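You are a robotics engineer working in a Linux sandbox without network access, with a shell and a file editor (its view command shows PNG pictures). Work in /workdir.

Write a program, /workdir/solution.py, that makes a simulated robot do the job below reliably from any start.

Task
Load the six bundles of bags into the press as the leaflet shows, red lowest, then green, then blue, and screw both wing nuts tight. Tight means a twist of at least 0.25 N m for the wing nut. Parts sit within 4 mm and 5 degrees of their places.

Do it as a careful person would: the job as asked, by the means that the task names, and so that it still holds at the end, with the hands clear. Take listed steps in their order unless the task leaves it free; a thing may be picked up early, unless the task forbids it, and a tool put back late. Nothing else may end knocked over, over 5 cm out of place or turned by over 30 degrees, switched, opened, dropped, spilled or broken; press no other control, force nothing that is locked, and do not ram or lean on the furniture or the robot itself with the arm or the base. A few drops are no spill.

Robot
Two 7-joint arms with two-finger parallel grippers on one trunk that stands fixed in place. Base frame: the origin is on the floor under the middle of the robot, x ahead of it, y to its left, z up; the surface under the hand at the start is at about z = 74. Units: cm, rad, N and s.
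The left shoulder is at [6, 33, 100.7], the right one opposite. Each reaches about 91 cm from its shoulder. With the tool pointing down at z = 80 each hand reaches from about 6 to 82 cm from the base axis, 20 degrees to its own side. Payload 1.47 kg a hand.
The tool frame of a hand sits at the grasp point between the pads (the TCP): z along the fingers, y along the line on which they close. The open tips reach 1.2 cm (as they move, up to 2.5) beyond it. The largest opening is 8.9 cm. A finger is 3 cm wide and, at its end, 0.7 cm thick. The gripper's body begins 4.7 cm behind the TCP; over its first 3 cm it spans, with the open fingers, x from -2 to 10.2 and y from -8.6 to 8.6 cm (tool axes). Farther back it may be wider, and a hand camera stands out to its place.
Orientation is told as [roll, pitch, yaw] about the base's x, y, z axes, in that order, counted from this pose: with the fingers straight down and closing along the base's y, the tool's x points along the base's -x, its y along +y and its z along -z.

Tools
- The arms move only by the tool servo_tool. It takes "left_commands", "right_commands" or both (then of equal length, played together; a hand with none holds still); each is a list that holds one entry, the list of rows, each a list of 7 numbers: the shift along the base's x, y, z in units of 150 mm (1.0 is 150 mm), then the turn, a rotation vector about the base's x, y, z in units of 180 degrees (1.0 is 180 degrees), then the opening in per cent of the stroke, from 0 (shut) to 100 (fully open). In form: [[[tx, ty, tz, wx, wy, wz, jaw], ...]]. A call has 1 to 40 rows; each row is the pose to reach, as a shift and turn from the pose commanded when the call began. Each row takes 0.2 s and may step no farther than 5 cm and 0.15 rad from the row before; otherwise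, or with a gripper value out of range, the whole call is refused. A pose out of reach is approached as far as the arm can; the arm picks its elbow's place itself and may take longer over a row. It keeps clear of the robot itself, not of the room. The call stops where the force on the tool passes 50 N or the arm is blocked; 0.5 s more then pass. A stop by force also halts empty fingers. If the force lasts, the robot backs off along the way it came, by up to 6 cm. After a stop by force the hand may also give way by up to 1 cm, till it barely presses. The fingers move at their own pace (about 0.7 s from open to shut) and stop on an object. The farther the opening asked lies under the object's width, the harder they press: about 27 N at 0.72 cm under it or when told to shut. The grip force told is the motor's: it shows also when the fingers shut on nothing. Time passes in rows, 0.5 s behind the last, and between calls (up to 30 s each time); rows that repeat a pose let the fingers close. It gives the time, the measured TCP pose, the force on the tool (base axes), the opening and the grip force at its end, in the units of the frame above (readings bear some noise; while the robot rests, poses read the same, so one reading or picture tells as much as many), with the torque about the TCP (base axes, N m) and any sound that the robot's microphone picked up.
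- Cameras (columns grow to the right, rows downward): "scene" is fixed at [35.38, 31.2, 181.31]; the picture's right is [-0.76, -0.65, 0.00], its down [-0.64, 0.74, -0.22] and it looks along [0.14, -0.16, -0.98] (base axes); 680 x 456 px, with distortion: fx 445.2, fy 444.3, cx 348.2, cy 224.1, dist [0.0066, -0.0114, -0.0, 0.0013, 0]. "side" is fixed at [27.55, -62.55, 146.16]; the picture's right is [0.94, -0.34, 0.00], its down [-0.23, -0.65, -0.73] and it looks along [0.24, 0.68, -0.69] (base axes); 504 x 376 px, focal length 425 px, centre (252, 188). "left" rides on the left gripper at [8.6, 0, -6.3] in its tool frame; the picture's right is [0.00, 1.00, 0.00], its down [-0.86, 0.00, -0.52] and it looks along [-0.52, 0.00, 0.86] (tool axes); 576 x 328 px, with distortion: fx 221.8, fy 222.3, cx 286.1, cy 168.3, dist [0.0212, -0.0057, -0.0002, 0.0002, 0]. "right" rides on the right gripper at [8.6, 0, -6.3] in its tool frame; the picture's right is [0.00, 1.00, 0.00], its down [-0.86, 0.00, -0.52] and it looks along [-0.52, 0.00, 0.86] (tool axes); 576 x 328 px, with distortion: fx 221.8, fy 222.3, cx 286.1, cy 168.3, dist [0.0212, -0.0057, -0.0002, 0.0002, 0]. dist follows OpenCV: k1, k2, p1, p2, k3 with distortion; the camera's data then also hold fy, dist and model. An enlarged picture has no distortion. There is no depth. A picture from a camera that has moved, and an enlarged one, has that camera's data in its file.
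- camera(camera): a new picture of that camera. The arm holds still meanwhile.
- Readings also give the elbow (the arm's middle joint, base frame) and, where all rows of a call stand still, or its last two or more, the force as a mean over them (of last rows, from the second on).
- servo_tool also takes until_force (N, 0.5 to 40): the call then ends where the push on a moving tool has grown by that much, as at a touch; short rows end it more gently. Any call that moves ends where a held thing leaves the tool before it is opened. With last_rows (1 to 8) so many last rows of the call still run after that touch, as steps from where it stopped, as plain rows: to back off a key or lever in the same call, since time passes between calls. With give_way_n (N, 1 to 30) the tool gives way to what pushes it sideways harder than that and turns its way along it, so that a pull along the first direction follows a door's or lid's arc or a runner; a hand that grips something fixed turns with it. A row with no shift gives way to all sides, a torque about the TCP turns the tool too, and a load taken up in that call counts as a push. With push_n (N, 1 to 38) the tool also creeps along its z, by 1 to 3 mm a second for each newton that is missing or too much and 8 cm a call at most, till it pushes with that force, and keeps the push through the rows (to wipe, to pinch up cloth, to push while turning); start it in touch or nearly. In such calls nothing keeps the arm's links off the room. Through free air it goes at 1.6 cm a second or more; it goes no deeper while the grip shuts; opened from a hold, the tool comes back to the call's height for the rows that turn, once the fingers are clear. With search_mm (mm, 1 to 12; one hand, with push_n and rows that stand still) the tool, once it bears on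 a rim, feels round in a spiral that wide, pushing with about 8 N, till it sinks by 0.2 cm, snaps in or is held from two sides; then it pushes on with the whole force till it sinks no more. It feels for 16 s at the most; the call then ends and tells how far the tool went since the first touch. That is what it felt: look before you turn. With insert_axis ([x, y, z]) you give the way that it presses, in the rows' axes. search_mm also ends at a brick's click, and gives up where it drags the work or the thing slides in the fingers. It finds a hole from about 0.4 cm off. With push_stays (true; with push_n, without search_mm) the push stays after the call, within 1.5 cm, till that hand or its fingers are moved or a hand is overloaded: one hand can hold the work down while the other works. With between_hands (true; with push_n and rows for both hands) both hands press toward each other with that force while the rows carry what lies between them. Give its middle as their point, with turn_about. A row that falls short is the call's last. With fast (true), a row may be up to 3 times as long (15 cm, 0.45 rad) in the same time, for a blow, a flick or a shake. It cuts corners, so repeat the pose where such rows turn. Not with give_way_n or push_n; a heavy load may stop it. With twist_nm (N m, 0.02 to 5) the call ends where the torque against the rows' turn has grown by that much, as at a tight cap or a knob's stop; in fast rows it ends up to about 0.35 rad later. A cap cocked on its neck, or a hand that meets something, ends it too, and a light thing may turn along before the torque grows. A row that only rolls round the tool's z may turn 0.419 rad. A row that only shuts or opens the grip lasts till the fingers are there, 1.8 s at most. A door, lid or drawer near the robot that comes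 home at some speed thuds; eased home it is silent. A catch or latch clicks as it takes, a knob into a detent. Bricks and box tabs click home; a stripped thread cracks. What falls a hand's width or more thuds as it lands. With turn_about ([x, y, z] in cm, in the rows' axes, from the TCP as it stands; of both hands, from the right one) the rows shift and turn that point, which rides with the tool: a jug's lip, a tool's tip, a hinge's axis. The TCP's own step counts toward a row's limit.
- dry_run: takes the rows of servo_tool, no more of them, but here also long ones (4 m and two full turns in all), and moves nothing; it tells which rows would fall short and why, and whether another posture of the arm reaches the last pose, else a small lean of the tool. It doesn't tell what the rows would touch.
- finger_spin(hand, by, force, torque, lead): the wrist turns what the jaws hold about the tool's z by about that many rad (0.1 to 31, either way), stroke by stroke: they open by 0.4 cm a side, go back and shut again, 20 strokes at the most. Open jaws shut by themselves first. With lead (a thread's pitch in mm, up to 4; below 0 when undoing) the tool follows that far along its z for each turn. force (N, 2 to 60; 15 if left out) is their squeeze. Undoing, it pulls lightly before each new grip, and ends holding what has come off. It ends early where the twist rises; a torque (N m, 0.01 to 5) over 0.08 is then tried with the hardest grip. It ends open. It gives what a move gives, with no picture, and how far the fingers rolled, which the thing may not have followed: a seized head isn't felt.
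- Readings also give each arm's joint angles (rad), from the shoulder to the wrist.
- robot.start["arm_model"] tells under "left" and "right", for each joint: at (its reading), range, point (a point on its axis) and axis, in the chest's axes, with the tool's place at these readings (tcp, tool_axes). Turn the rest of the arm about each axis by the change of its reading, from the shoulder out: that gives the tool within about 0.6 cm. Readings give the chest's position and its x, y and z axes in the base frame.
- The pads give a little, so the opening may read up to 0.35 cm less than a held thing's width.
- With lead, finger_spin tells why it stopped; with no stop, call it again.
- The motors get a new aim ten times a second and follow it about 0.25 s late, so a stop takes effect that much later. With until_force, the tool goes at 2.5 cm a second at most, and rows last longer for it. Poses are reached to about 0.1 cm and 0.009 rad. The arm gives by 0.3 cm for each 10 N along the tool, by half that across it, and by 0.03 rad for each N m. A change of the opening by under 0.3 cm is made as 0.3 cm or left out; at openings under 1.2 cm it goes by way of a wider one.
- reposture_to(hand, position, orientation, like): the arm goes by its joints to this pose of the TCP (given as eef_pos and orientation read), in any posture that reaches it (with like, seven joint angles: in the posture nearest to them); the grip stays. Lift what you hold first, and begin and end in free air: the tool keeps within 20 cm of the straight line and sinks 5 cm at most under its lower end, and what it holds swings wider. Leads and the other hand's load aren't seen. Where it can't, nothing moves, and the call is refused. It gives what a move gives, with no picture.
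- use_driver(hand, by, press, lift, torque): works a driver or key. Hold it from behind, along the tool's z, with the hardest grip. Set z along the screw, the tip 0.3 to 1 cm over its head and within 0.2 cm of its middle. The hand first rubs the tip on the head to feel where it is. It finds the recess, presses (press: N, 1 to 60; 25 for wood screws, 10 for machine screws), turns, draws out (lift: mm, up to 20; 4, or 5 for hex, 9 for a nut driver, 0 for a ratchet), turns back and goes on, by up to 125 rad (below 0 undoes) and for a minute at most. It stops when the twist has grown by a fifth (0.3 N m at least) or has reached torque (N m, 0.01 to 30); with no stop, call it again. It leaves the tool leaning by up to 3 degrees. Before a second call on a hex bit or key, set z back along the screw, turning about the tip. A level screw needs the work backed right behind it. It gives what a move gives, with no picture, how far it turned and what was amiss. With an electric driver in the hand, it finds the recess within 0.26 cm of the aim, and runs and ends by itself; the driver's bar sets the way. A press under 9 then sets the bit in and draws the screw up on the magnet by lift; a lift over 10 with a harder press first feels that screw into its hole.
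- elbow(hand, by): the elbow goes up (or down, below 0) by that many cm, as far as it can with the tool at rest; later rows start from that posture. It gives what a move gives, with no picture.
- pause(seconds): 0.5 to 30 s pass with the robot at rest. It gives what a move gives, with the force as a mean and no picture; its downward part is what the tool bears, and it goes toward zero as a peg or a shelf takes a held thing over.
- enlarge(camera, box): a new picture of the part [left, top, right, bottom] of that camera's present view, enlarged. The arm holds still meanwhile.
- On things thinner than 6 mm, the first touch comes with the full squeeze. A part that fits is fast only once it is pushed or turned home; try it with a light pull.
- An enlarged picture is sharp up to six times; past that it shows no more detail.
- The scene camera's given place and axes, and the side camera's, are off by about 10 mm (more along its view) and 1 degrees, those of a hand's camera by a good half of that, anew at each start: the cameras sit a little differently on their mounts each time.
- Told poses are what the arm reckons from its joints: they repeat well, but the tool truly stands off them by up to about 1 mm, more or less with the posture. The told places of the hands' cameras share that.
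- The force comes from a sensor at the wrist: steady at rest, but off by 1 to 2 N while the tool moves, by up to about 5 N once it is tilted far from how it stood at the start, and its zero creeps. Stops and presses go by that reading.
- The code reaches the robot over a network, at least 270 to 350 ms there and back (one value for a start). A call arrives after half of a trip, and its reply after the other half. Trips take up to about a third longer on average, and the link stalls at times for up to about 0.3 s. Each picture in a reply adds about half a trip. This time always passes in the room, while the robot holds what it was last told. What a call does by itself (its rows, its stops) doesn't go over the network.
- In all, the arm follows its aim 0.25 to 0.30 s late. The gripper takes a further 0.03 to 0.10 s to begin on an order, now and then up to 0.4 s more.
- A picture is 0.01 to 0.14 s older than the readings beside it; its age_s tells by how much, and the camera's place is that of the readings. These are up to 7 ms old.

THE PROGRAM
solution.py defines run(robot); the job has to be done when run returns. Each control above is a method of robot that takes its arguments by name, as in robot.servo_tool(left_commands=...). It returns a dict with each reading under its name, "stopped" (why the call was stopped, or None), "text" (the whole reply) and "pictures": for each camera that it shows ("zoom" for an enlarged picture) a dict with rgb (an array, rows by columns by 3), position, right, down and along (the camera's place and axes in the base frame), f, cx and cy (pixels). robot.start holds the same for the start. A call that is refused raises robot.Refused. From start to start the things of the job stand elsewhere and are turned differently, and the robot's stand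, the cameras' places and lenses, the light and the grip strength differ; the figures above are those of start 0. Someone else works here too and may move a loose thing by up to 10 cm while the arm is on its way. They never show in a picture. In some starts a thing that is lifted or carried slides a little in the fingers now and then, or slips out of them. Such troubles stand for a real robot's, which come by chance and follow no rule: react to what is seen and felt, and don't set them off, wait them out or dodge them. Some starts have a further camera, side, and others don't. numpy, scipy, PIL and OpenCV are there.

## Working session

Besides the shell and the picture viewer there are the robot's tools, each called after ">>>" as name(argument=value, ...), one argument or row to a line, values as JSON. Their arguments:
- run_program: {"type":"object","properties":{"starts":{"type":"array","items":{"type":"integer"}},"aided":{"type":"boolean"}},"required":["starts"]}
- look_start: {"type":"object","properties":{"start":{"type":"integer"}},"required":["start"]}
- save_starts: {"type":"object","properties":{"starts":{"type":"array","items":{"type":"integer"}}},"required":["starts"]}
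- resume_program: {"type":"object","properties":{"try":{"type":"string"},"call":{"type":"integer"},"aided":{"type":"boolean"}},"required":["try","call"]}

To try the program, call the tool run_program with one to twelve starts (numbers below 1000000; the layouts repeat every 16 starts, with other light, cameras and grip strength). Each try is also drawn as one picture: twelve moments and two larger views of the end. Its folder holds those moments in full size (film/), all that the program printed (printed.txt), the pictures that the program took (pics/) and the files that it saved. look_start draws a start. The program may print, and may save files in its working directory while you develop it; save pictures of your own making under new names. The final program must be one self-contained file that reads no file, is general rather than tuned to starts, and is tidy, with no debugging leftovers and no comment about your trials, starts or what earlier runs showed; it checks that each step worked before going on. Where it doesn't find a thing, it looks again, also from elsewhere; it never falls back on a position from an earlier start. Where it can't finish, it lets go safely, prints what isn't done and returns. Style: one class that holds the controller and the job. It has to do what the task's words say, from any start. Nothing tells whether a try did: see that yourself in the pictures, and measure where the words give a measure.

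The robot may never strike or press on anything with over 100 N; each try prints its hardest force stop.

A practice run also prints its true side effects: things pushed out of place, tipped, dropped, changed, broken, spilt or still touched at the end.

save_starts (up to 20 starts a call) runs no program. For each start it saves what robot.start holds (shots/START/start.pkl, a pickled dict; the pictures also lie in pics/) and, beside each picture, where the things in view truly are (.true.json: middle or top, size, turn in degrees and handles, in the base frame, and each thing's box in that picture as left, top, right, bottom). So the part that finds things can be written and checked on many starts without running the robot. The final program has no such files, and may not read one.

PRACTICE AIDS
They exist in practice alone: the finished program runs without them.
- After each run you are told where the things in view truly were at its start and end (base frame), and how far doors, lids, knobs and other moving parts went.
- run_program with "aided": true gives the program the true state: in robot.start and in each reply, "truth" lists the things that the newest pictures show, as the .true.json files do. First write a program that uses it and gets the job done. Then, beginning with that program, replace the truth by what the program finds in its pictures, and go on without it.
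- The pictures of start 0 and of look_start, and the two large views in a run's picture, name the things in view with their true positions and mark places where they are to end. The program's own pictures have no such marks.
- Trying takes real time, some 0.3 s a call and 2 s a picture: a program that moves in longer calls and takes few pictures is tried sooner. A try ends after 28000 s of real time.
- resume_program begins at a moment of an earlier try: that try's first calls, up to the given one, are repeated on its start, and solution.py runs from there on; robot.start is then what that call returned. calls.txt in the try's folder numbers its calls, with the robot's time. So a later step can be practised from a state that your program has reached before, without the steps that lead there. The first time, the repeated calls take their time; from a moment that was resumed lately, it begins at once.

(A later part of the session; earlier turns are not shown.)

```bash
cd /workdir; wc -l src/*.py dev/*.py; cat src/a_geom.py src/b_parts.py
```

```text
   279 src/a_geom.py
   180 src/b_parts.py
   101 src/c_arm.py
   191 src/d_see.py
   459 src/e_base.py
   199 src/f_plan.py
   251 src/g_carry.py
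   102 src/h_nuts.py
   105 src/i_job.py
    16 dev/a1.py
    24 dev/a2.py
    15 dev/ba1.py
    40 dev/ba2.py
    35 dev/ba3.py
   177 dev/base.py
    16 dev/c1.py
    14 dev/c2.py
    17 dev/c3.py
    14 dev/c4.py
     9 dev/c5.py
    17 dev/cr.py
    28 dev/cs.py
     8 dev/d2.py
    14 dev/d3.py
    15 dev/dev_common.py
    49 dev/dims.py
    24 dev/e1.py
    30 dev/e2.py
    18 dev/e3.py
     5 dev/e4.py
    26 dev/e5.py
     8 dev/ed.py
    13 dev/f1.py
    31 dev/f2.py
    11 dev/fake.py
    27 dev/g1.py
    15 dev/g2.py
    86 dev/h.py
    18 dev/k1.py
    26 dev/kin0.py
    69 dev/lib0.py
    22 dev/mc1.py
    15 dev/mont.py
    91 dev/n1.py
   103 dev/n2.py
    17 dev/n3.py
     9 dev/names.py
    28 dev/p1.py
    12 dev/p10.py
    13 dev/p11.py
    16 dev/p2.py
    10 dev/p3.py
    20 dev/p4.py
    12 dev/p5.py
     8 dev/p6.py
     8 dev/p7.py
    12 dev/p8.py
     5 dev/p9.py
    14 dev/r1.py
    21 dev/rt.py
    23 dev/s1.py
     8 dev/s10.py
    13 dev/s11.py
     6 dev/s12.py
    18 dev/s2.py
    10 dev/s3.py
    13 dev/s4.py
     9 dev/s5.py
    10 dev/s6.py
     7 dev/s7.py
    11 dev/s8.py
    23 dev/s9.py
    13 dev/st1.py
    23 dev/st2.py
    14 dev/t1.py
    15 dev/t2.py
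    36 dev/t3.py
    59 dev/util.py
    16 dev/vf.py
    88 dev/vis0.py
    12 dev/w1.py
    17 dev/x1.py
  3662 total
"""Load the bag press as its leaflet shows and screw both wing nuts tight.

Every part has a small solid model. The hand cameras, calibrated on the press bed, find the parts by
colour and measure them by fitting the models' edges, on the table and again in the fingers. Grasps
and arm postures are chosen against a model of the room, and every contact is made under a force limit.
Units: cm, rad, N, N m. Poses are 4 x 4 matrices in the base frame.
"""
from contextlib import suppress
from functools import lru_cache, partial
from itertools import islice, product

import cv2
import numpy as np
from scipy import ndimage
from scipy.optimize import least_squares
from scipy.spatial.transform import Rotation

UP = np.array([0.0, 0.0, 1.0])
DEG = np.pi / 180


class Record:
    """A few named values."""

    def __init__(self, **values):
        vars(self).update(values)


# ---------------------------------------------------------------- poses

def frame(position=(0, 0, 0), axes=None):
    pose = np.eye(4)
    pose[:3, 3] = position
    if axes is not None:
        pose[:3, :3] = axes
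    return pose


def turn(vector):
    return cv2.Rodrigues(np.asarray(vector, float))[0]


def turn_of(axes):
    return Rotation.from_matrix(axes).as_rotvec()


def flat(x, y, z, yaw=0.0):
    return frame((x, y, z), turn(UP * yaw))


def inverse(pose):
    return frame(-pose[:3, :3].T @ pose[:3, 3], pose[:3, :3].T)


def apply(pose, points):
    return np.asarray(points) @ pose[:3, :3].T + pose[:3, 3]


def shifted(pose, shift):
    return frame(pose[:3, 3] + shift, pose[:3, :3])


def turned(pose, vector, pivot):
    axes = turn(vector)
    return frame(pivot + axes @ (pose[:3, 3] - pivot), axes @ pose[:3, :3])


def apart(a, b, shape):
    """How far the points of a shape move, at the most, between two poses."""
    return np.linalg.norm(apply(a, shape.points) - apply(b, shape.points), axis=1).max()


def bearing(vector):
    return np.arctan2(vector[1], vector[0])


def heading(angle):
    return np.array([np.cos(angle), np.sin(angle), 0.0])


def wrap(angle, period=2 * np.pi):
    return (angle + period / 2) % period - period / 2


def tool_axes(side, lean=0.0):
    """Tool axes with the camera toward the bearing `side` and the fingers leaning that way."""
    z = heading(side) * np.sin(lean) - UP * np.cos(lean)
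    x = heading(side) * np.cos(lean) + UP * np.sin(lean)
    return np.c_[x, np.cross(z, x), z]


# ---------------------------------------------------------------- solid models

def prism(outline, low, high, place=None, smooth=False, solid=True):
    """A convex outline (counter-clockwise) drawn out along z; if not solid, just the rims of a hole."""
    a = np.array(outline, float)
    b, count = np.roll(a, -1, 0), len(a)
    side = np.c_[(b - a)[:, 1], (a - b)[:, 0], np.zeros(count)]
    side /= np.linalg.norm(side, axis=1)[:, None]
    up = np.tile(UP, (count, 1))
    a0, a1, b0, b1 = (np.c_[ring, np.full(count, z)] for ring in (a, b) for z in (low, high))
    piece = Record(start=np.r_[a1, a0, a0], end=np.r_[b1, b0, a1], face1=np.r_[up, -up, side],
                   face2=np.r_[side, side, np.roll(side, 1, 0)] if solid else np.r_[up, -up, side],
                   sharp=np.r_[np.ones(2 * count, bool), np.full(count, not smooth)], solid=solid,
                   normals=np.r_[side, [UP, -UP]], anchors=np.r_[a0, a1[:1], a0[:1]])
    if place is not None:
        for name in ("start", "end", "anchors"):
            setattr(piece, name, apply(place, getattr(piece, name)))
        for name in ("face1", "face2", "normals"):
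            setattr(piece, name, getattr(piece, name) @ place[:3, :3].T)
    return piece


def block(x, y, half_x, half_y, low, high, place=None):
    return prism([(x - half_x, y - half_y), (x + half_x, y - half_y), (x + half_x, y + half_y),
                  (x - half_x, y + half_y)], low, high, place)


def cylinder(x, y, radius, low, high, solid=True, sides=32):
    angles = np.arange(sides) * 2 * np.pi / sides
    return prism(np.c_[x + radius * np.cos(angles), y + radius * np.sin(angles)], low, high, None, True, solid)


def model(pieces, spacing):
    """Points along all edges, and the bounding planes of all solid pieces."""
    def joined(name):
        return np.concatenate([getattr(piece, name) for piece in pieces])

    start, span = joined("start"), joined("end") - joined("start")
    length = np.linalg.norm(span, axis=1)
    counts = np.maximum(1, np.round(length / spacing).astype(int))
    edge = np.repeat(np.arange(len(start)), counts)
    share = np.concatenate([(np.arange(count) + 0.5) / count for count in counts])
    solids = [piece for piece in pieces if piece.solid]
    return Record(points=start[edge] + span[edge] * share[:, None], tangents=(span / length[:, None])[edge],
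                  face1=joined("face1")[edge], face2=joined("face2")[edge], sharp=joined("sharp")[edge],
                  hulls=[piece.start for piece in solids], middle=(start.min(0) + start.max(0)) / 2,
                  size=np.ptp(start, axis=0), radius=np.linalg.norm(np.ptp(start, axis=0)) / 2,
                  normals=np.concatenate([piece.normals for piece in solids]),
                  offsets=np.concatenate([(piece.normals * piece.anchors).sum(1) for piece in solids]),
                  firsts=np.cumsum([0] + [len(piece.normals) for piece in solids[:-1]]))


def distances(shape, points):
    """How far each point is outside the shape, at least; negative inside."""
    return np.maximum.reduceat(points @ shape.normals.T - shape.offsets, shape.firsts, axis=1).min(1)


def near_box(shape, points, margin):
    return (np.abs(points - shape.middle) < shape.size / 2 + margin).all(-1)


def hidden(shape, points, eye):
    """Which of the points the shape hides from the eye."""
    rate = (eye - points) @ shape.normals.T
    rate[np.abs(rate) < 1e-9] = 1e-9
    crossing = (shape.offsets - 0.015 - points @ shape.normals.T) / rate
    enter = np.maximum.reduceat(np.where(rate < 0, crossing, 0), shape.firsts, axis=1)
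    leave = np.minimum.reduceat(np.where(rate > 0, crossing, 1), shape.firsts, axis=1)
    return (np.maximum(enter, 0) < np.minimum(leave, 1)).any(1)


# ---------------------------------------------------------------- measuring in pictures

def project(view, points):
    local = apply(inverse(view.pose), points)
    return local[..., :2] / np.maximum(local[..., 2:], 1e-3) * view.focal + view.centre


def in_sight(view, points, blockers):
    """Which points lie within the picture and behind none of the (shape, pose) blockers."""
    pixels = project(view, points)
    seen = ((pixels > 3) & (pixels < np.array(view.rgb.shape[1::-1]) - 4)).all(1)
    for shape, pose in blockers:
        back = inverse(pose)
        seen[seen] = ~hidden(shape, apply(back, points[seen]), apply(back, view.pose[:3, 3]))
    return seen


def outline_in_view(view, shape, pose, axes, blockers):
    """The visible edge points, and how they move across their edges with the part's pose."""
    sight = apply(inverse(pose), view.pose[:3, 3]) - shape.points
    front1, front2 = (sight * shape.face1).sum(1) > 0, (sight * shape.face2).sum(1) > 0
    chosen = np.flatnonzero(np.where(shape.sharp, front1 | front2, front1 ^ front2))
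    chosen = chosen[in_sight(view, apply(pose, shape.points[chosen]), [(shape, pose), *view.blockers, *blockers])]
    world = apply(pose, shape.points[chosen])
    pixels = project(view, world)
    along = project(view, world + 0.02 * shape.tangents[chosen] @ pose[:3, :3].T) - pixels
    along /= np.linalg.norm(along, axis=1)[:, None] + 1e-12
    across = np.c_[-along[:, 1], along[:, 0]]
    local = apply(inverse(view.pose), world)
    gain = across * view.focal / local[:, 2:]
    gain = np.c_[gain, -(gain * local[:, :2]).sum(1) / local[:, 2]]
    pull = gain @ view.pose[:3, :3].T
    slopes = np.c_[pull @ axes, np.cross(world - apply(pose, shape.middle), pull) @ axes]
    return Record(view=view, pixels=pixels, along=along, across=across, slopes=slopes)


def edge_profiles(outline, stride, reach):
    """Colour contrast across each edge point, at 2 * reach + 1 places that lie `stride` pixels apart."""
    image = cv2.GaussianBlur(outline.view.rgb.astype(np.float32), (0, 0), max(0.8, 0.7 * stride))
    steps = np.arange(-reach - 1, reach + 2)[:, None] * stride
    colours = 0
    for side in (-1.5, 0, 1.5):
        at = (outline.pixels + side * outline.along)[:, None] + outline.across[:, None] * steps
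        colours = colours + cv2.remap(image, at.astype(np.float32), None, cv2.INTER_CUBIC,
                                      borderMode=cv2.BORDER_REPLICATE) / 3
    contrast = np.linalg.norm(colours[:, 2:] - colours[:, :-2], axis=2) / min(1.0, stride)
    peaks = contrast == ndimage.maximum_filter1d(contrast, 3, axis=1)
    peaks[:, [0, -1]] = False
    return contrast, np.where(peaks & (contrast > 6), contrast / (contrast + 20), 0)


def search_edges(outlines, spread):
    """The step, within the spread, that lays most of the model's edges on edges of the pictures."""
    reach, tables, slopes = 40, [], []
    for outline in outlines:
        stride = max(0.7, 2.2 * np.median(np.linalg.norm(outline.slopes * spread, axis=1)) / reach)
        tables.append(edge_profiles(outline, stride, reach)[1])
        slopes.append(outline.slopes * spread / stride)
    random = np.random.default_rng(0)
    some = random.permutation(sum(map(len, tables)))[:700]
    table, slopes = np.concatenate(tables)[some], np.concatenate(slopes)[some].astype(np.float32)
    steps = random.normal(0, 0.8, (3000, len(spread)))
    steps[0] = 0
    scale = np.median(np.linalg.norm(slopes, axis=1)) + 1e-6
    for width in (4, 3, 2, 1.5, 1.2, 1):
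        bell = -0.5 * (np.arange(-10, 11) / width) ** 2
        soft = np.exp(ndimage.grey_dilation(np.log(table + 1e-6), structure=bell[None]))
        soft[:, 0] = soft[:, -1] = soft.mean(1)
        places = np.clip(np.rint(steps.astype(np.float32) @ slopes.T).astype(int) + reach, 0, 2 * reach)
        scores = soft[np.arange(len(soft)), places].mean(1) - 0.003 * (steps ** 2).sum(1)
        best = steps[np.argsort(-scores)[:60]]
        steps = np.r_[best, np.repeat(best, 25, 0) + random.normal(0, 0.7 * width / scale, (1500, len(spread)))]
    return best[0] * spread


def settle_edges(outlines, spread, so_far, width):
    """A robust least-squares step onto the nearest edges, and the share of points that then lie on one."""
    misses, weights, slopes = [], [], []
    for outline in outlines:
        grain = max(1.0, outline.view.focal[0] / 600)
        reach, rows = int(2 * width * grain) + 2, np.arange(len(outline.pixels))
        contrast, peaks = edge_profiles(outline, 0.5, reach)
        liking = peaks * np.exp(-0.5 * (np.arange(-reach, reach + 1) / (0.6 * reach)) ** 2)
        at = np.clip(liking.argmax(1), 1, 2 * reach - 1)
        before, here, after = (contrast[rows, at + k] for k in (-1, 0, 1))
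        fraction = np.clip(0.5 * (before - after) / np.minimum(before - 2 * here + after, -1e-6), -0.5, 0.5)
        misses.append(0.5 * (at - reach + fraction) / grain)
        weights.append(peaks[rows, at])
        slopes.append(outline.slopes * spread / grain)
    miss, weight, slope = map(np.concatenate, (misses, weights, slopes))
    step = np.zeros(len(spread))
    for _ in range(6):
        trust = weight / (1 + ((miss - slope @ step) / (0.5 * width)) ** 2) ** 2
        step = np.linalg.solve(slope.T @ (slope * trust[:, None]) + np.eye(len(spread)),
                               slope.T @ (trust * miss) - so_far / spread)
    return step * spread, np.mean((np.abs(miss - slope @ step) < 1.2) & (weight > 0))


def fit(views, shape, pose, spread, axes=np.eye(3), blockers=(), searches=(1, 0.3)):
    """Fit a part's pose to the edges in the views. Its support is the share of its edges that are found.

    The spread tells how far off the three shifts and three turns, along `axes`, may be.
    """
    spread, so_far, support, points = np.array(spread, float), np.zeros(6), 0.0, 0
    for share, width in [(share, None) for share in searches] + [(None, width) for width in (3, 2, 1.5)]:
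        outlines = [outline_in_view(view, shape, pose, axes, blockers) for view in views]
        outlines = [outline for outline in outlines if len(outline.pixels) > 10]
        points = sum(len(outline.pixels) for outline in outlines)
        if not outlines:
            return Record(pose=pose, support=0.0, points=0)
        if share:
            step = search_edges(outlines, spread * share)
        else:
            step, support = settle_edges(outlines, spread, so_far, width)
        so_far += step
        pose = shifted(turned(pose, axes @ step[3:], apply(pose, shape.middle)), axes @ step[:3])
    return Record(pose=pose, support=support, points=points)


# ---------------------------------------------------------------- the parts and the gripper

TABLE = 74.0
ROD = 8.8               # from the middle of the bed to each rod
ROD_TOP = 18.2
SHOULDER = 13.27        # where a rod's thread ends and its shank begins
NOSE = 0.21             # length of a rod's thin end
POCKET = 3.65           # from the middle of a tray to the middle of each bundle
PEG = 1.8               # how high the pegs on the strip hold the washers
WING = [(0.8, 0.25), (1.58, 0.42), (2.46, 1.42), (2.37, 2.14), (2.14, 2.42), (1.43, 2.33), (0.8, 1.2)]
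WING_DOWN = 18 * DEG    # how far a nut on its side can roll
NOSE_DOWN = 32 * DEG    # and how far it can nod onto both wing tips
ALONG_Y = frame(axes=turn([np.pi / 2, 0, 0]))                   # outlines in x and z
ALONG_X = frame(axes=[[0, 0, 1], [1, 0, 0], [0, 1, 0]])         # outlines in y and z
OPEN = 8.88
HOVER = 8.0             # from this far above its place a hand looks and then feels its way down
UPRIGHT = np.eye(4)
ON_ITS_SIDE = {"nut": frame((0, 1.2, 0.95)) @ ALONG_Y, "buffer": frame((0, 0.9, 1.3)) @ ALONG_Y}
NUT_RESTS = [*(ON_ITS_SIDE["nut"] @ flat(0, 0, 0, roll) for roll in (0, -WING_DOWN, WING_DOWN)),
             frame(UP * 0.95 * np.cos(NOSE_DOWN), turn([NOSE_DOWN, 0, 0])) @ frame((0, 1.2, 0)) @ ALONG_Y]


def tray(floor):
    """The rib and the fences that hold two bundles."""
    pieces = [block(0, 0, 0.975, 5.18, floor, floor + 0.87)]
    for sign in (-1, 1):
        pieces += [block(sign * 6.43, 0, 0.14, 5.19, floor, floor + 0.35),
                   block(0, sign * 5.05, 6.29, 0.14, floor, floor + 0.35)]
    return pieces


def plate(half_width, height):
    return [block(0, 0, 10.5, half_width, 0, height)] + [cylinder(x, 0, 0.6, 0, height, False) for x in (-ROD, ROD)]


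def ring(radius, bore, height):
    return [cylinder(0, 0, radius, 0, height, sides=48), cylinder(0, 0, bore, 0, height, False)]


def rods(*spans):
    return [cylinder(x, 0, radius, low, high, sides=16) for x in (-ROD, ROD) for radius, low, high in spans]


def kind(pieces, spacing, colour, count, level):
    """`level` is the height of the face that bears the next part."""
    return Record(shape=model(pieces, spacing), colour=colour, count=count, level=level)


THREADS = rods((0.5, SHOULDER, ROD_TOP - NOSE), (0.405, ROD_TOP - NOSE, ROD_TOP))
ROD_ENDS = model(THREADS, 0.1)
BUNDLE = [block(0, 0, 2.48, 4.75, 0, 2.2), block(0, 0, 1.25, 4.755, 0, 2.205)]
KINDS = {
    "bed": kind([block(0, 0, 10.68, 5.71, 0.1, 2)] + tray(2) + rods((0.5, 2, SHOULDER)) + THREADS, 0.3, "slate", 1, 2.0),
    "board": kind(plate(5.3, 0.8) + tray(0.8), 0.3, "wood", 2, 0.8),
    "top board": kind(plate(5.3, 1.4) + [block(0, 0, 1.18, 4.48, 1.4, 2.29)], 0.3, "teal", 1, 2.3),
    "beam": kind(plate(1.5, 1.6), 0.25, "yellow", 1, 1.6),
    "red bundle": kind(BUNDLE, 0.2, "red", 2, 2.2),
    "green bundle": kind(BUNDLE, 0.2, "green", 2, 2.2),
    "blue bundle": kind(BUNDLE, 0.2, "blue", 2, 2.2),
    "strip": kind([block(0, 0, 12.5, 1.95, 0, 0.4)] + [cylinder(x, 0, 0.4, 0.4, 2.6, sides=6) for x in (-10, -4, 4, 10)],
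                  0.3, "wood", 1, 0.4),
    "buffer": kind(ring(1.3, 0.56, 1.8), 0.15, "black", 2, 1.8),
    "washer": kind(ring(1.5, 0.55, 0.3), 0.15, "white", 2, 0.3),
    "nut": kind(ring(0.95, 0.535, 1.2) + [prism(WING, -0.19, 0.19, flat(0, 0, 0, yaw) @ ALONG_Y) for yaw in (0, np.pi)],
                0.12, "brass", 2, 1.2),
}


def layers():
    """The press from the bed up: each layer's kind of part and its seats in the bed's frame."""
    level, found = KINDS["bed"].level, []
    for name, spacing in (("red bundle", POCKET), ("board", 0), ("green bundle", POCKET), ("board", 0), ("blue bundle", POCKET),
                          ("top board", 0), ("beam", 0), ("buffer", ROD), ("washer", ROD), ("nut", ROD)):
        found.append(Record(name=name, seats=[flat(x, 0, level) for x in sorted({-spacing, spacing})]))
        level += KINDS[name].level
    return found


LAYERS = layers()
LET_GO = {"buffer": ROD_TOP - 1.5, "washer": ROD_TOP - 1.5, "nut": ROD_TOP - 0.95}      # heights on the rod


def hold(height, width, depth, sides, offsets=(0,), leans=(-37, -20, 0, 20, 31, 40, 47, 53), squeeze=1.0, rise=HOVER,
         below=0.0):
    """How a part is held: the pads meet it `below` this height on its axis, reach `depth` lower and close in by `squeeze`.

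    The camera may stand at any of the `sides` (degrees from the part's x), the hold be offset that way.
    """
    return Record(point=UP * height, width=width, depth=depth, sides=np.array(sides) * DEG, offsets=offsets,
                  leans=np.array(leans) * DEG, squeeze=squeeze, rise=rise, below=below)


HOLDS = {               # by colour, and by how the part rests
    **{(colour, "upright"): hold(1.75, 4.96, 0.7, (90, 270), (-3, -1.5, 0, 1.5, 3)) for colour in ("red", "green", "blue")},
    ("wood", "upright"): hold(1.3, 1.95, 0.42, (90, 270), (-1.5, 0, 1.5)),
    ("teal", "upright"): hold(1.9, 2.36, 0.42, (90, 270), (-1.5, 0, 1.5)),
    ("yellow", "upright"): hold(0.95, 3.0, 0.7, (0, 180), (-3, -1.5, 0, 1.5, 3)),
    ("black", "upright"): hold(1.1, 2.6, 0.75, range(0, 360, 20), squeeze=0.4),
    ("black", "lying"): hold(1.0, 2.6, 0.9, (90, 270), (-0.5, 0, 0.5), squeeze=0.42),
    ("white", "upright"): hold(0.15, 3.0, 0.55, range(0, 360, 20)),
    ("brass", "upright"): hold(0.7, 1.9, 0.45, (0, 180), leans=(0,), rise=4.0),
    ("brass", "lying"): hold(1.42, 4.92, 0.7, (90, 270), (-0.5, 0, 0.5)),
    ("brass", "rolled"): hold(1.55, 4.8, 0.5, (90, 270), leans=(-31, -20, 0, 20, 31, 40), below=0.52),
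}


def lies(pose):
    return pose[2, 2] < 0.5


def roll_of(pose):
    """How far a part on its side has rolled about its axis."""
    return np.arctan2(pose[2, 0], pose[2, 1]) if lies(pose) else 0.0


def floor_under(name, pose):
    """The height of what a part rests on. Under a washer on its peg there is room."""
    lowest = apply(pose, KINDS[name].shape.points)[:, 2].min()
    return TABLE if name == "washer" and abs(lowest - TABLE - PEG) < 0.2 else max(TABLE, lowest)


def likely_rests(name, pose):
    """The poses that a part may have at this place."""
    if name != "nut" or not lies(pose):
        return [pose]
    place = flat(*apply(pose, UP * 1.2)[:2], floor_under(name, pose), bearing(pose[:3, 0]))
    return [place @ rest for rest in NUT_RESTS]


def hold_for(name, pose):
    rolled = name == "nut" and abs(roll_of(pose)) > WING_DOWN / 2
    return HOLDS[KINDS[name].colour, "rolled" if rolled else "lying" if lies(pose) else "upright"]


def is_round(name, lying=False):
    return name in ("buffer", "washer") and not lying


def tip(gap):
    """How far the fingertips reach beyond the tool's origin at this opening."""
    return np.sqrt(5.47 ** 2 - ((gap - 1.7) / 2) ** 2) - 2.93


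@lru_cache
def gripper(gap):
    """The fingers and the body of a gripper at this opening, in the tool's frame."""
    end, inner = tip(gap), gap / 2
    knuckle = np.interp(gap, (0, 2, 5.5, OPEN), (5.1, 6.05, 7.35, 8.55))
    height = np.interp(gap, (0, 2, 5.5, OPEN), (-3.9, -4.1, -5.15, -6.75))
    links = [(1, -8), (4.5, -9), (knuckle, height - 1.2), (knuckle, height), (inner + 1.4, end - 3.8), (inner, end - 4.2)]
    fingers, linkage = [], []
    for side in (np.eye(4), flat(0, 0, 0, np.pi)):
        fingers += [block(0, inner + 0.35, 1.5, 0.35, end - 4.2, end, side),
                    block(0, inner + 1.05, 0.8, 0.35, end - 4.2, end - 0.8, side)]
        linkage.append(prism(links, -1.4, 1.4, side @ ALONG_X))
    body = [prism([(-3.7, -15), (3.7, -15), (2.2, -4.7), (-2.2, -4.7)], -5, 5, ALONG_Y),
            prism([(3.6, -13.2), (10.9, -8.8), (9.5, -6.4), (7.3, -7.8), (3.6, -11.8)], -1.3, 1.3, ALONG_Y),
            block(-4.4, 0, 1.2, 1.6, -12.1, -8.1)]
    return Record(fingers=model(fingers, 0.4), body=model(body + linkage, 0.8), in_view=model(fingers + linkage, 5))


def fingertips_on(point, axes, opening):
    """The hand pose at which the lowest part of the fingertips is at this point."""
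    return frame(point - axes @ (-1.5 * np.sign(axes[2, 0].round(1)), 0, tip(opening)), axes)


def grasps(name, pose):
    """The hand poses that hold a part at this pose, and their costs. A leaning hand holds with the pads' corners."""
    how, hands, costs = hold_for(name, pose), [], []
    point, tilt = apply(pose, how.point) - UP * how.below, np.cross(UP, pose[:3, 2]) * (not lies(pose))
    depth = min(how.depth, point[2] - floor_under(name, pose) + 0.07)
    for side, lean, offset in product(how.sides + bearing(pose[:3, 0]), how.leans, how.offsets):
        slope, axes = abs(np.sin(lean)), tool_axes(side, lean)
        from_edge = min(1.5, 0.45 * depth / max(slope, 1e-6))
        contact = (np.sign(lean) * (from_edge - 1.5), 0, tip(how.width) - (depth - from_edge * slope) / np.cos(lean))
        hands.append(turned(frame(point + offset * heading(side) - axes @ contact, axes), tilt, point))
        costs.append(1.5 * lean ** 2 + 0.15 * abs(offset))
    return np.array(hands), np.array(costs)
```

```bash
cd /workdir; cat src/c_arm.py src/d_see.py
```

```text
# ---------------------------------------------------------------- arm kinematics, many postures at once

HAND_DOWN = np.diag([-1.0, 1.0, -1.0])
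STRAIGHT_ELBOW = 0.4
BALLS = np.array([      # they cover the arm: link, place from the shoulder (ahead, outward, up) and radius
    (2, 0, 0, 19, 5), (2, 5.3, 7, 29.3, 6), (2, 5.3, -1, 29.3, 6), (3, -2.5, 7, 36.5, 5.5), (3, -2.5, 0, 37, 5.5),
    (3, -2.5, 0, 46, 5), (4, -2.5, 5, 54, 4.5), (4, -2.5, 6.5, 62.5, 4.5), (4, -2.5, 0, 63.5, 5.5),
    (5, -10.1, 0, 65, 5.5), (5, -10.1, 0, 71, 4.8)])


def reading(reply, side):
    return frame(reply[f"{side}_eef_pos"], Rotation.from_euler("xyz", reply[f"{side}_orientation"]).as_matrix() @ HAND_DOWN)


def roll_pitch_yaw(hand):
    """A hand's orientation as the robot tells it; this holds at a pitch of a right angle too."""
    axes = hand[:3, :3] @ HAND_DOWN
    yaw = bearing(axes[:, 0])
    axes = turn(-UP * yaw) @ axes
    return np.array([np.arctan2(-axes[1, 2], axes[1, 1]), np.arctan2(-axes[2, 0], axes[0, 0]), yaw])


def joint_chain(start, side):
    """The arm's axes, joints, tool and covering balls in the base frame, with all joints at zero."""
    told = start["arm_model"][side]
    chest = frame(start["chest position"], Rotation.from_matrix(np.transpose(start["chest axes"])).as_matrix())
    axes = np.array(told["axis"], float) @ chest[:3, :3].T
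    tool = frame(told["tcp"], Rotation.from_matrix(np.transpose(told["tool_axes"])).as_matrix())
    chain = Record(axes=axes / np.linalg.norm(axes, axis=1)[:, None], points=apply(chest, told["point"]),
                   tool=chest @ tool, limits=np.array(told["range"], float).T)
    chain.tool, chain.axes, chain.points, _ = (values[0] for values in forward(chain, -np.array([told["at"]])))
    chain.balls = chain.points[0] + BALLS[:, 1:4] * (1, np.sign(chain.points[0, 1]), 1)
    return chain


def forward(chain, angles):
    """The tool poses, each joint's axis and a point on it, and how each link has moved."""
    cross = np.cross(np.eye(3), chain.axes[:, None])
    angles = angles[..., None, None]
    turns = np.eye(3) + np.sin(angles) * cross + (1 - np.cos(angles)) * (cross @ cross)
    links = np.tile(np.eye(4), (len(angles), 7, 1, 1))
    links[..., :3, :3], links[..., :3, 3] = turns, chain.points - (turns @ chain.points[..., None])[..., 0]
    for joint in range(1, 7):
        links[:, joint] = links[:, joint - 1] @ links[:, joint]
    axes, points = ((links[..., :3, :3] @ vectors[..., None])[..., 0] for vectors in (chain.axes, chain.points))
    return links[:, 6] @ chain.tool, axes, points + links[..., :3, 3], links


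def arm_balls(chain, angles):
    links = forward(chain, angles)[3][:, BALLS[:, 0].astype(int)]
    return (links[..., :3, :3] @ chain.balls[..., None])[..., 0] + links[..., :3, 3]


def pursue(chain, angles, goals, steps, swing=None):
    """Move toward the goals by least joint motion, as the servo does. Gives the angles and who has arrived.

    With `swing`, the upper arm's roll also seeks that angle and the forearm's its middle.
    """
    for step in range(steps + 1):
        poses, axes, points, _ = forward(chain, angles)
        miss = np.c_[(goals - poses)[:, :3, 3] / 100, turn_of(goals[:, :3, :3] @ poses[:, :3, :3].transpose(0, 2, 1))]
        if step == steps:
            return angles, np.abs(miss).max(1) < 0.002
        slopes = np.concatenate([np.cross(axes, poses[:, None, :3, 3] - points) / 100, axes], 2)
        pull = np.zeros((len(angles), 7, 1))
        if swing is not None and step < steps - 3:
            pull[:, 2, 0], pull[:, 4, 0] = 0.6 * (swing - angles[:, 2]), -0.12 * angles[:, 4]
        rows = slopes.transpose(0, 2, 1)
        change = pull + slopes @ np.linalg.solve(rows @ slopes + 1e-4 * np.eye(6), miss[..., None] - rows @ pull)
        angles = angles + change[..., 0] / np.maximum(1, np.abs(change).max(1) / 0.4)
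        angles[:, 3] = np.maximum(angles[:, 3], STRAIGHT_ELBOW + 0.15)


def postures(chain, goals, swing=0.0):
    """An elbow-up posture for each goal, and whether it reaches that."""
    out = goals[:, :3, 3] - 25 * goals[:, :3, 2] - chain.points[0]
    angles = np.tile([0, 0.1, 0, 1.6, 0, 1.1, 0], (len(goals), 1))
    straight_ahead = forward(chain, angles[:1])[0][0, :3, 3] - chain.points[0]
    angles[:, 0] = wrap(bearing(out.T) - bearing(straight_ahead)) * np.sign(chain.axes[0, 2])
    poses = forward(chain, angles)[0]
    rest = Rotation.from_matrix(poses[:, :3, :3].transpose(0, 2, 1) @ goals[:, :3, :3]).as_quat()
    angles[:, 6] = wrap(2 * np.arctan2(rest[:, 2], rest[:, 3])) * roll_sense(chain)
    angles, arrived = pursue(chain, angles, goals, 24, swing)
    angles[:, 6] = wrap(angles[:, 6])
    return angles, arrived


def roll_sense(chain):
    """Whether the last joint turns the tool about its z (1) or the other way (-1)."""
    return np.sign(chain.axes[6] @ chain.tool[:3, 2])


def strain(chain, angles):
    """A cost for postures near a joint's end, a stretched elbow or a straight wrist; infinite if too near."""
    room = np.minimum(angles - chain.limits[0], chain.limits[1] - angles).min(-1)
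    bend = angles[..., 3] - STRAIGHT_ELBOW
    cost = (4 * np.maximum(0, 0.45 - room) + 4 * np.maximum(0, 0.7 - bend)
            + 4 * np.maximum(0, 0.35 - np.abs(angles[..., 5])) + 0.5 * angles[..., 2] ** 2 + 0.2 * angles[..., 4] ** 2)
    return np.where((room > 0.12) & (bend > 0.28), cost, np.inf)


# ---------------------------------------------------------------- finding things by colour

CELL = 0.25
TABLE_RGB = np.array([125, 78, 58])
COLOURS = {             # ranges of hue (degrees), saturation and value, once the table has its usual colour
    "table": ((7, 24.5), (0.24, 0.76), (35, 195)),
    "wood": ((24.5, 50), (0.25, 0.68), (85, 255)),
    "yellow": ((28, 62), (0.55, 1), (90, 255)),
    "brass": ((22, 62), (0.6, 1), (50, 255)),
    "glint": ((26, 75), (0.12, 1), (150, 255)),
    "red": ((-20, 9), (0.48, 1), (70, 255)),
    "green": ((95, 152), (0.3, 1), (50, 255)),
    "teal": ((150, 195), (0.22, 1), (60, 255)),
    "blue": ((205, 245), (0.42, 1), (60, 255)),
    "slate": ((175, 265), (0.05, 0.42), (45, 200)),
    "black": ((0, 360), (0, 0.3), (0, 88)),
    "white": ((0, 360), (0, 0.24), (95, 255)),
}


def colour_gain(rgb):
    """The factors for red, green and blue that give the table in this picture its usual colour."""
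    pixels, gain = rgb.reshape(-1, 3).astype(float), np.ones(3)
    for _ in range(5):
        red, green, blue = (pixels * gain).T
        table = (red > 1.3 * green) & (red < 2.3 * green) & (green > 0.95 * blue) & (green < 1.7 * blue) & (red > 35)
        if table.any():
            gain = TABLE_RGB / np.median(pixels[table], 0)
    return gain


def camera_pose(picture):
    axes = np.c_[picture["right"], picture["down"], picture["along"]]
    return frame(picture["position"], Rotation.from_matrix(axes).as_matrix())


def make_view(picture, pose, gain, blockers=()):
    """A picture without distortion, with its camera's pose and the (shape, pose) things that block its sight."""
    rgb, focal = picture["rgb"], np.array([picture["f"], picture.get("fy", picture["f"])])
    centre = np.array([picture["cx"], picture["cy"]]) - 0.5
    if picture.get("dist") is not None:
        lens = np.array([[focal[0], 0, centre[0]], [0, focal[1], centre[1]], [0, 0, 1]])
        maps = cv2.initUndistortRectifyMap(lens, np.array(picture["dist"], float), None, lens, rgb.shape[1::-1], cv2.CV_32FC1)
        rgb = cv2.remap(rgb, *maps, cv2.INTER_CUBIC, borderMode=cv2.BORDER_REPLICATE)
    smooth = cv2.GaussianBlur(rgb, (0, 0), 0.6)
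    balanced = np.where(smooth.min(2, keepdims=True) > 205, 255, np.minimum(smooth * gain, 255))
    hue, saturation, value = cv2.split(cv2.cvtColor(balanced.astype(np.float32), cv2.COLOR_RGB2HSV))
    masks = {name: ((hue - hues[0]) % 360 <= hues[1] - hues[0]) & (saturation >= saturations[0])
             & (saturation <= saturations[1]) & (value >= values[0]) & (value <= values[1])
             for name, (hues, saturations, values) in COLOURS.items()}
    masks["brass"] |= masks["glint"] | (smooth.max(2) > 245)
    view = Record(rgb=rgb, focal=focal, centre=centre, pose=pose, masks=masks, blockers=list(blockers))
    masks["open"] = ~covered(view, blockers, 0.3)
    masks["bare"] = ndimage.binary_opening(masks["table"], np.ones((5, 5))) & masks["open"]
    return view


def covered(view, things, margin):
    """The pixels within `margin` of any of the (shape, pose) things."""
    mask = np.zeros(view.rgb.shape[:2], np.uint8)
    for shape, pose in things:
        for corners in shape.hulls:
            corners = apply(pose, corners)
            depth = apply(inverse(view.pose), corners)[:, 2]
            if (depth > 1).sum() > 2:
                hull = cv2.convexHull(project(view, corners[depth > 1]).round().astype(np.int32))
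                cv2.fillConvexPoly(mask, hull, 1)
                cv2.polylines(mask, [hull], True, 1, int(np.clip(2 * margin * view.focal[0] / depth.max(), 1, 60)))
    return mask > 0


def sampled(mask, pixels):
    return cv2.remap(mask.astype(np.float32), pixels.astype(np.float32), None, cv2.INTER_LINEAR)


def level_grid(low, high, z, cell):
    x, y = np.meshgrid(np.arange(low[0], high[0], cell), np.arange(low[1], high[1], cell), indexing="ij")
    return np.dstack([x, y, np.full(x.shape, z)])


def beside(shape, pose, points, margin):
    """Which points lie within the margin of a level shape's box, as seen from above."""
    return near_box(shape, apply(inverse(pose), np.where(UP, apply(pose, shape.middle), points)), margin)


def from_above(views, names, grid):
    """How much each cell has each colour, mostly by the view that looks straightest down on it."""
    sums, total = dict.fromkeys(names, 0), 1e-9
    for view in views:
        ray, pixels = view.pose[:3, 3] - grid, project(view, grid)
        weight = sampled(view.masks["open"], pixels) * (ray[..., 2] ** 2 / (ray ** 2).sum(2)) ** 5
        total = total + weight
        for name in sums:
            sums[name] = sums[name] + weight * sampled(view.masks[name], pixels)
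    return {name: (sums[name] / total).astype(np.float32) for name in names}


@lru_cache(None)
def stencils(name, lying, yaw):
    """Weights over the cells in and around a part: where its colour is, its rim, and a bundle's white flanks."""
    shape, rest = KINDS[name].shape, ON_ITS_SIDE[name] if lying else UPRIGHT
    size = np.ceil(min(shape.radius + 1.5, 14) / CELL) * CELL
    grid = level_grid((-size, -size), (size + CELL / 2,) * 2, 0, CELL)
    local = apply(flat(0, 0, 0, -yaw), grid.reshape(-1, 3))
    heights = (0.95,) if lying else (0.2, 0.6, 1.5)
    depth = np.min([distances(shape, apply(inverse(rest), local + UP * z)) for z in heights], 0)
    inside = (depth < 0).reshape(grid.shape[:2])
    away = ndimage.distance_transform_edt(~inside) * CELL
    band = (np.abs(local[:, 0]) < 1.25).reshape(inside.shape)
    bore = (np.hypot(local[:, 0], local[:, 1]) < 0.6).reshape(inside.shape)
    regions = [inside & band, (away > 0.3) & (away < 1.3), inside & ~band] if "bundle" in name else \
        [inside & ~(bore & (not lying)), (away > 0.3) & (away < 1.3)]
    return [region.astype(np.float32) / region.sum() for region in regions]


def spot(views, name, floor, low, high, lying=False, things=(), on_top=False):
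    """Where, between two corners and beside (or on top of) the known things, such a part may rest: (score, pose), best first."""
    part, rest = KINDS[name], ON_ITS_SIDE[name] if lying else UPRIGHT
    margin = min(part.shape.radius, 12.5) + 1.5
    grid = level_grid(np.subtract(low[:2], margin), np.add(high[:2], margin), floor + part.level, CELL)
    maps = from_above(views, (part.colour, "white", "table"), grid)
    allowed = ((grid[..., :2] >= low[:2]) & (grid[..., :2] <= high[:2])).all(2)
    for shape, pose in things:
        there = beside(shape, pose, grid, 0.2)
        maps["table"][there] = 1
        if shape is part.shape or not (on_top or name == "washer" and shape is KINDS["strip"].shape):
            maps[part.colour][there] *= 0.3
    turns = 1 if is_round(name, lying) else 36
    yaws = np.arange(turns) / turns * (2 * np.pi if name == "nut" and lying else np.pi)
    scores = []
    for yaw in yaws:
        inside, rim, *flanks = stencils(name, lying, yaw)
        score = cv2.filter2D(maps[part.colour], -1, inside) * (1 - cv2.filter2D(maps[part.colour], -1, rim))
        if flanks:
            score *= np.minimum(1, 0.3 + cv2.filter2D(maps["white"], -1, flanks[0]))
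        elif part.shape.radius < 4:
            score *= np.minimum(1, 0.3 + cv2.filter2D(maps["table"], -1, rim)) ** 2
        scores.append(score)
    best, which, found = np.max(scores, 0) * allowed, np.argmax(scores, 0), []
    while best.max() > 0.25 and len(found) < 6:
        cell = np.unravel_index(best.argmax(), best.shape)
        place = flat(*grid[cell][:2], floor, yaws[which[cell]])
        found.append((float(best[cell]), place @ rest))
        best[beside(part.shape, place @ rest, grid, 0.4 * part.shape.size[:2].min())] = 0
    return found


# ---------------------------------------------------------------- the room

ROOM_LOW, ROOM_HIGH = np.array([10, -90]), np.array([116, 90])


def table_edges(views, z):
    """The table's far, left, right and near edge, as rows of outward normal and offset."""
    grid = level_grid(ROOM_LOW, ROOM_HIGH, z, CELL)
    seen = np.max([sampled(view.masks["bare"], project(view, grid)) for view in views], 0) > 0.5
    labels, _ = ndimage.label(ndimage.binary_opening(seen, np.ones((8, 8))))
    sizes = np.bincount(labels[labels > 0])
    table = (labels > 0) & (sizes[labels] > 0.02 * sizes.max())
    border = grid[table & ~ndimage.binary_erosion(table)]

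    def edges_at(askew):
        normals = np.array([heading(askew + quarter * np.pi / 2) for quarter in (0, 1, 3, 2)])
        return np.c_[normals, (border @ normals.T).max(0)]

    return max(map(edges_at, np.arange(-20, 20, 0.2) * DEG),
               key=lambda edges: np.exp(2 * (border @ edges[:, :3].T - edges[:, 3])).sum())


def clutter_field(views, things, edges, z):
    """Each 1 cm cube's distance to whatever else stands on the table: free is what a ray to the table passes.

    What reaches back to the far wall is taken to lean on it, as the leaflets do.
    """
    grid = level_grid(ROOM_LOW, ROOM_HIGH, z, 1.0)
    free, seen = np.zeros((*grid.shape[:2], 36), bool), False
    for view in views:
        seen = seen | (sampled(view.masks["open"], project(view, grid)) > 0.5)
        for height in range(min(36, int(view.pose[2, 3] - z - 3))):
            free[..., height] |= sampled(view.masks["bare"], project(view, grid + UP * height)) > 0.5
    heights = np.where(free.any(2), free.argmax(2), np.where(seen, 36, 18))
    heights[(grid @ edges[:, :3].T > edges[:, 3] - 2).any(2)] = 0
    for shape, pose in things:
        heights[beside(shape, pose, grid, 1.0)] = 0
    heights = ndimage.grey_closing(ndimage.grey_opening(heights, (3, 3)), (4, 4))
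    leaning = np.cumprod(((heights > 0) | (grid @ edges[0, :3] > edges[0, 3] - 6))[::-1], 0)[::-1]
    heights = np.where(leaning, np.minimum(heights, 1.5 + 1.8 * np.cumsum(leaning, 0)), heights)
    solid = np.arange(70) < heights[..., None]
    return ndimage.distance_transform_edt(~solid) - 0.5 if solid.any() else np.full(solid.shape, 99.0)
```

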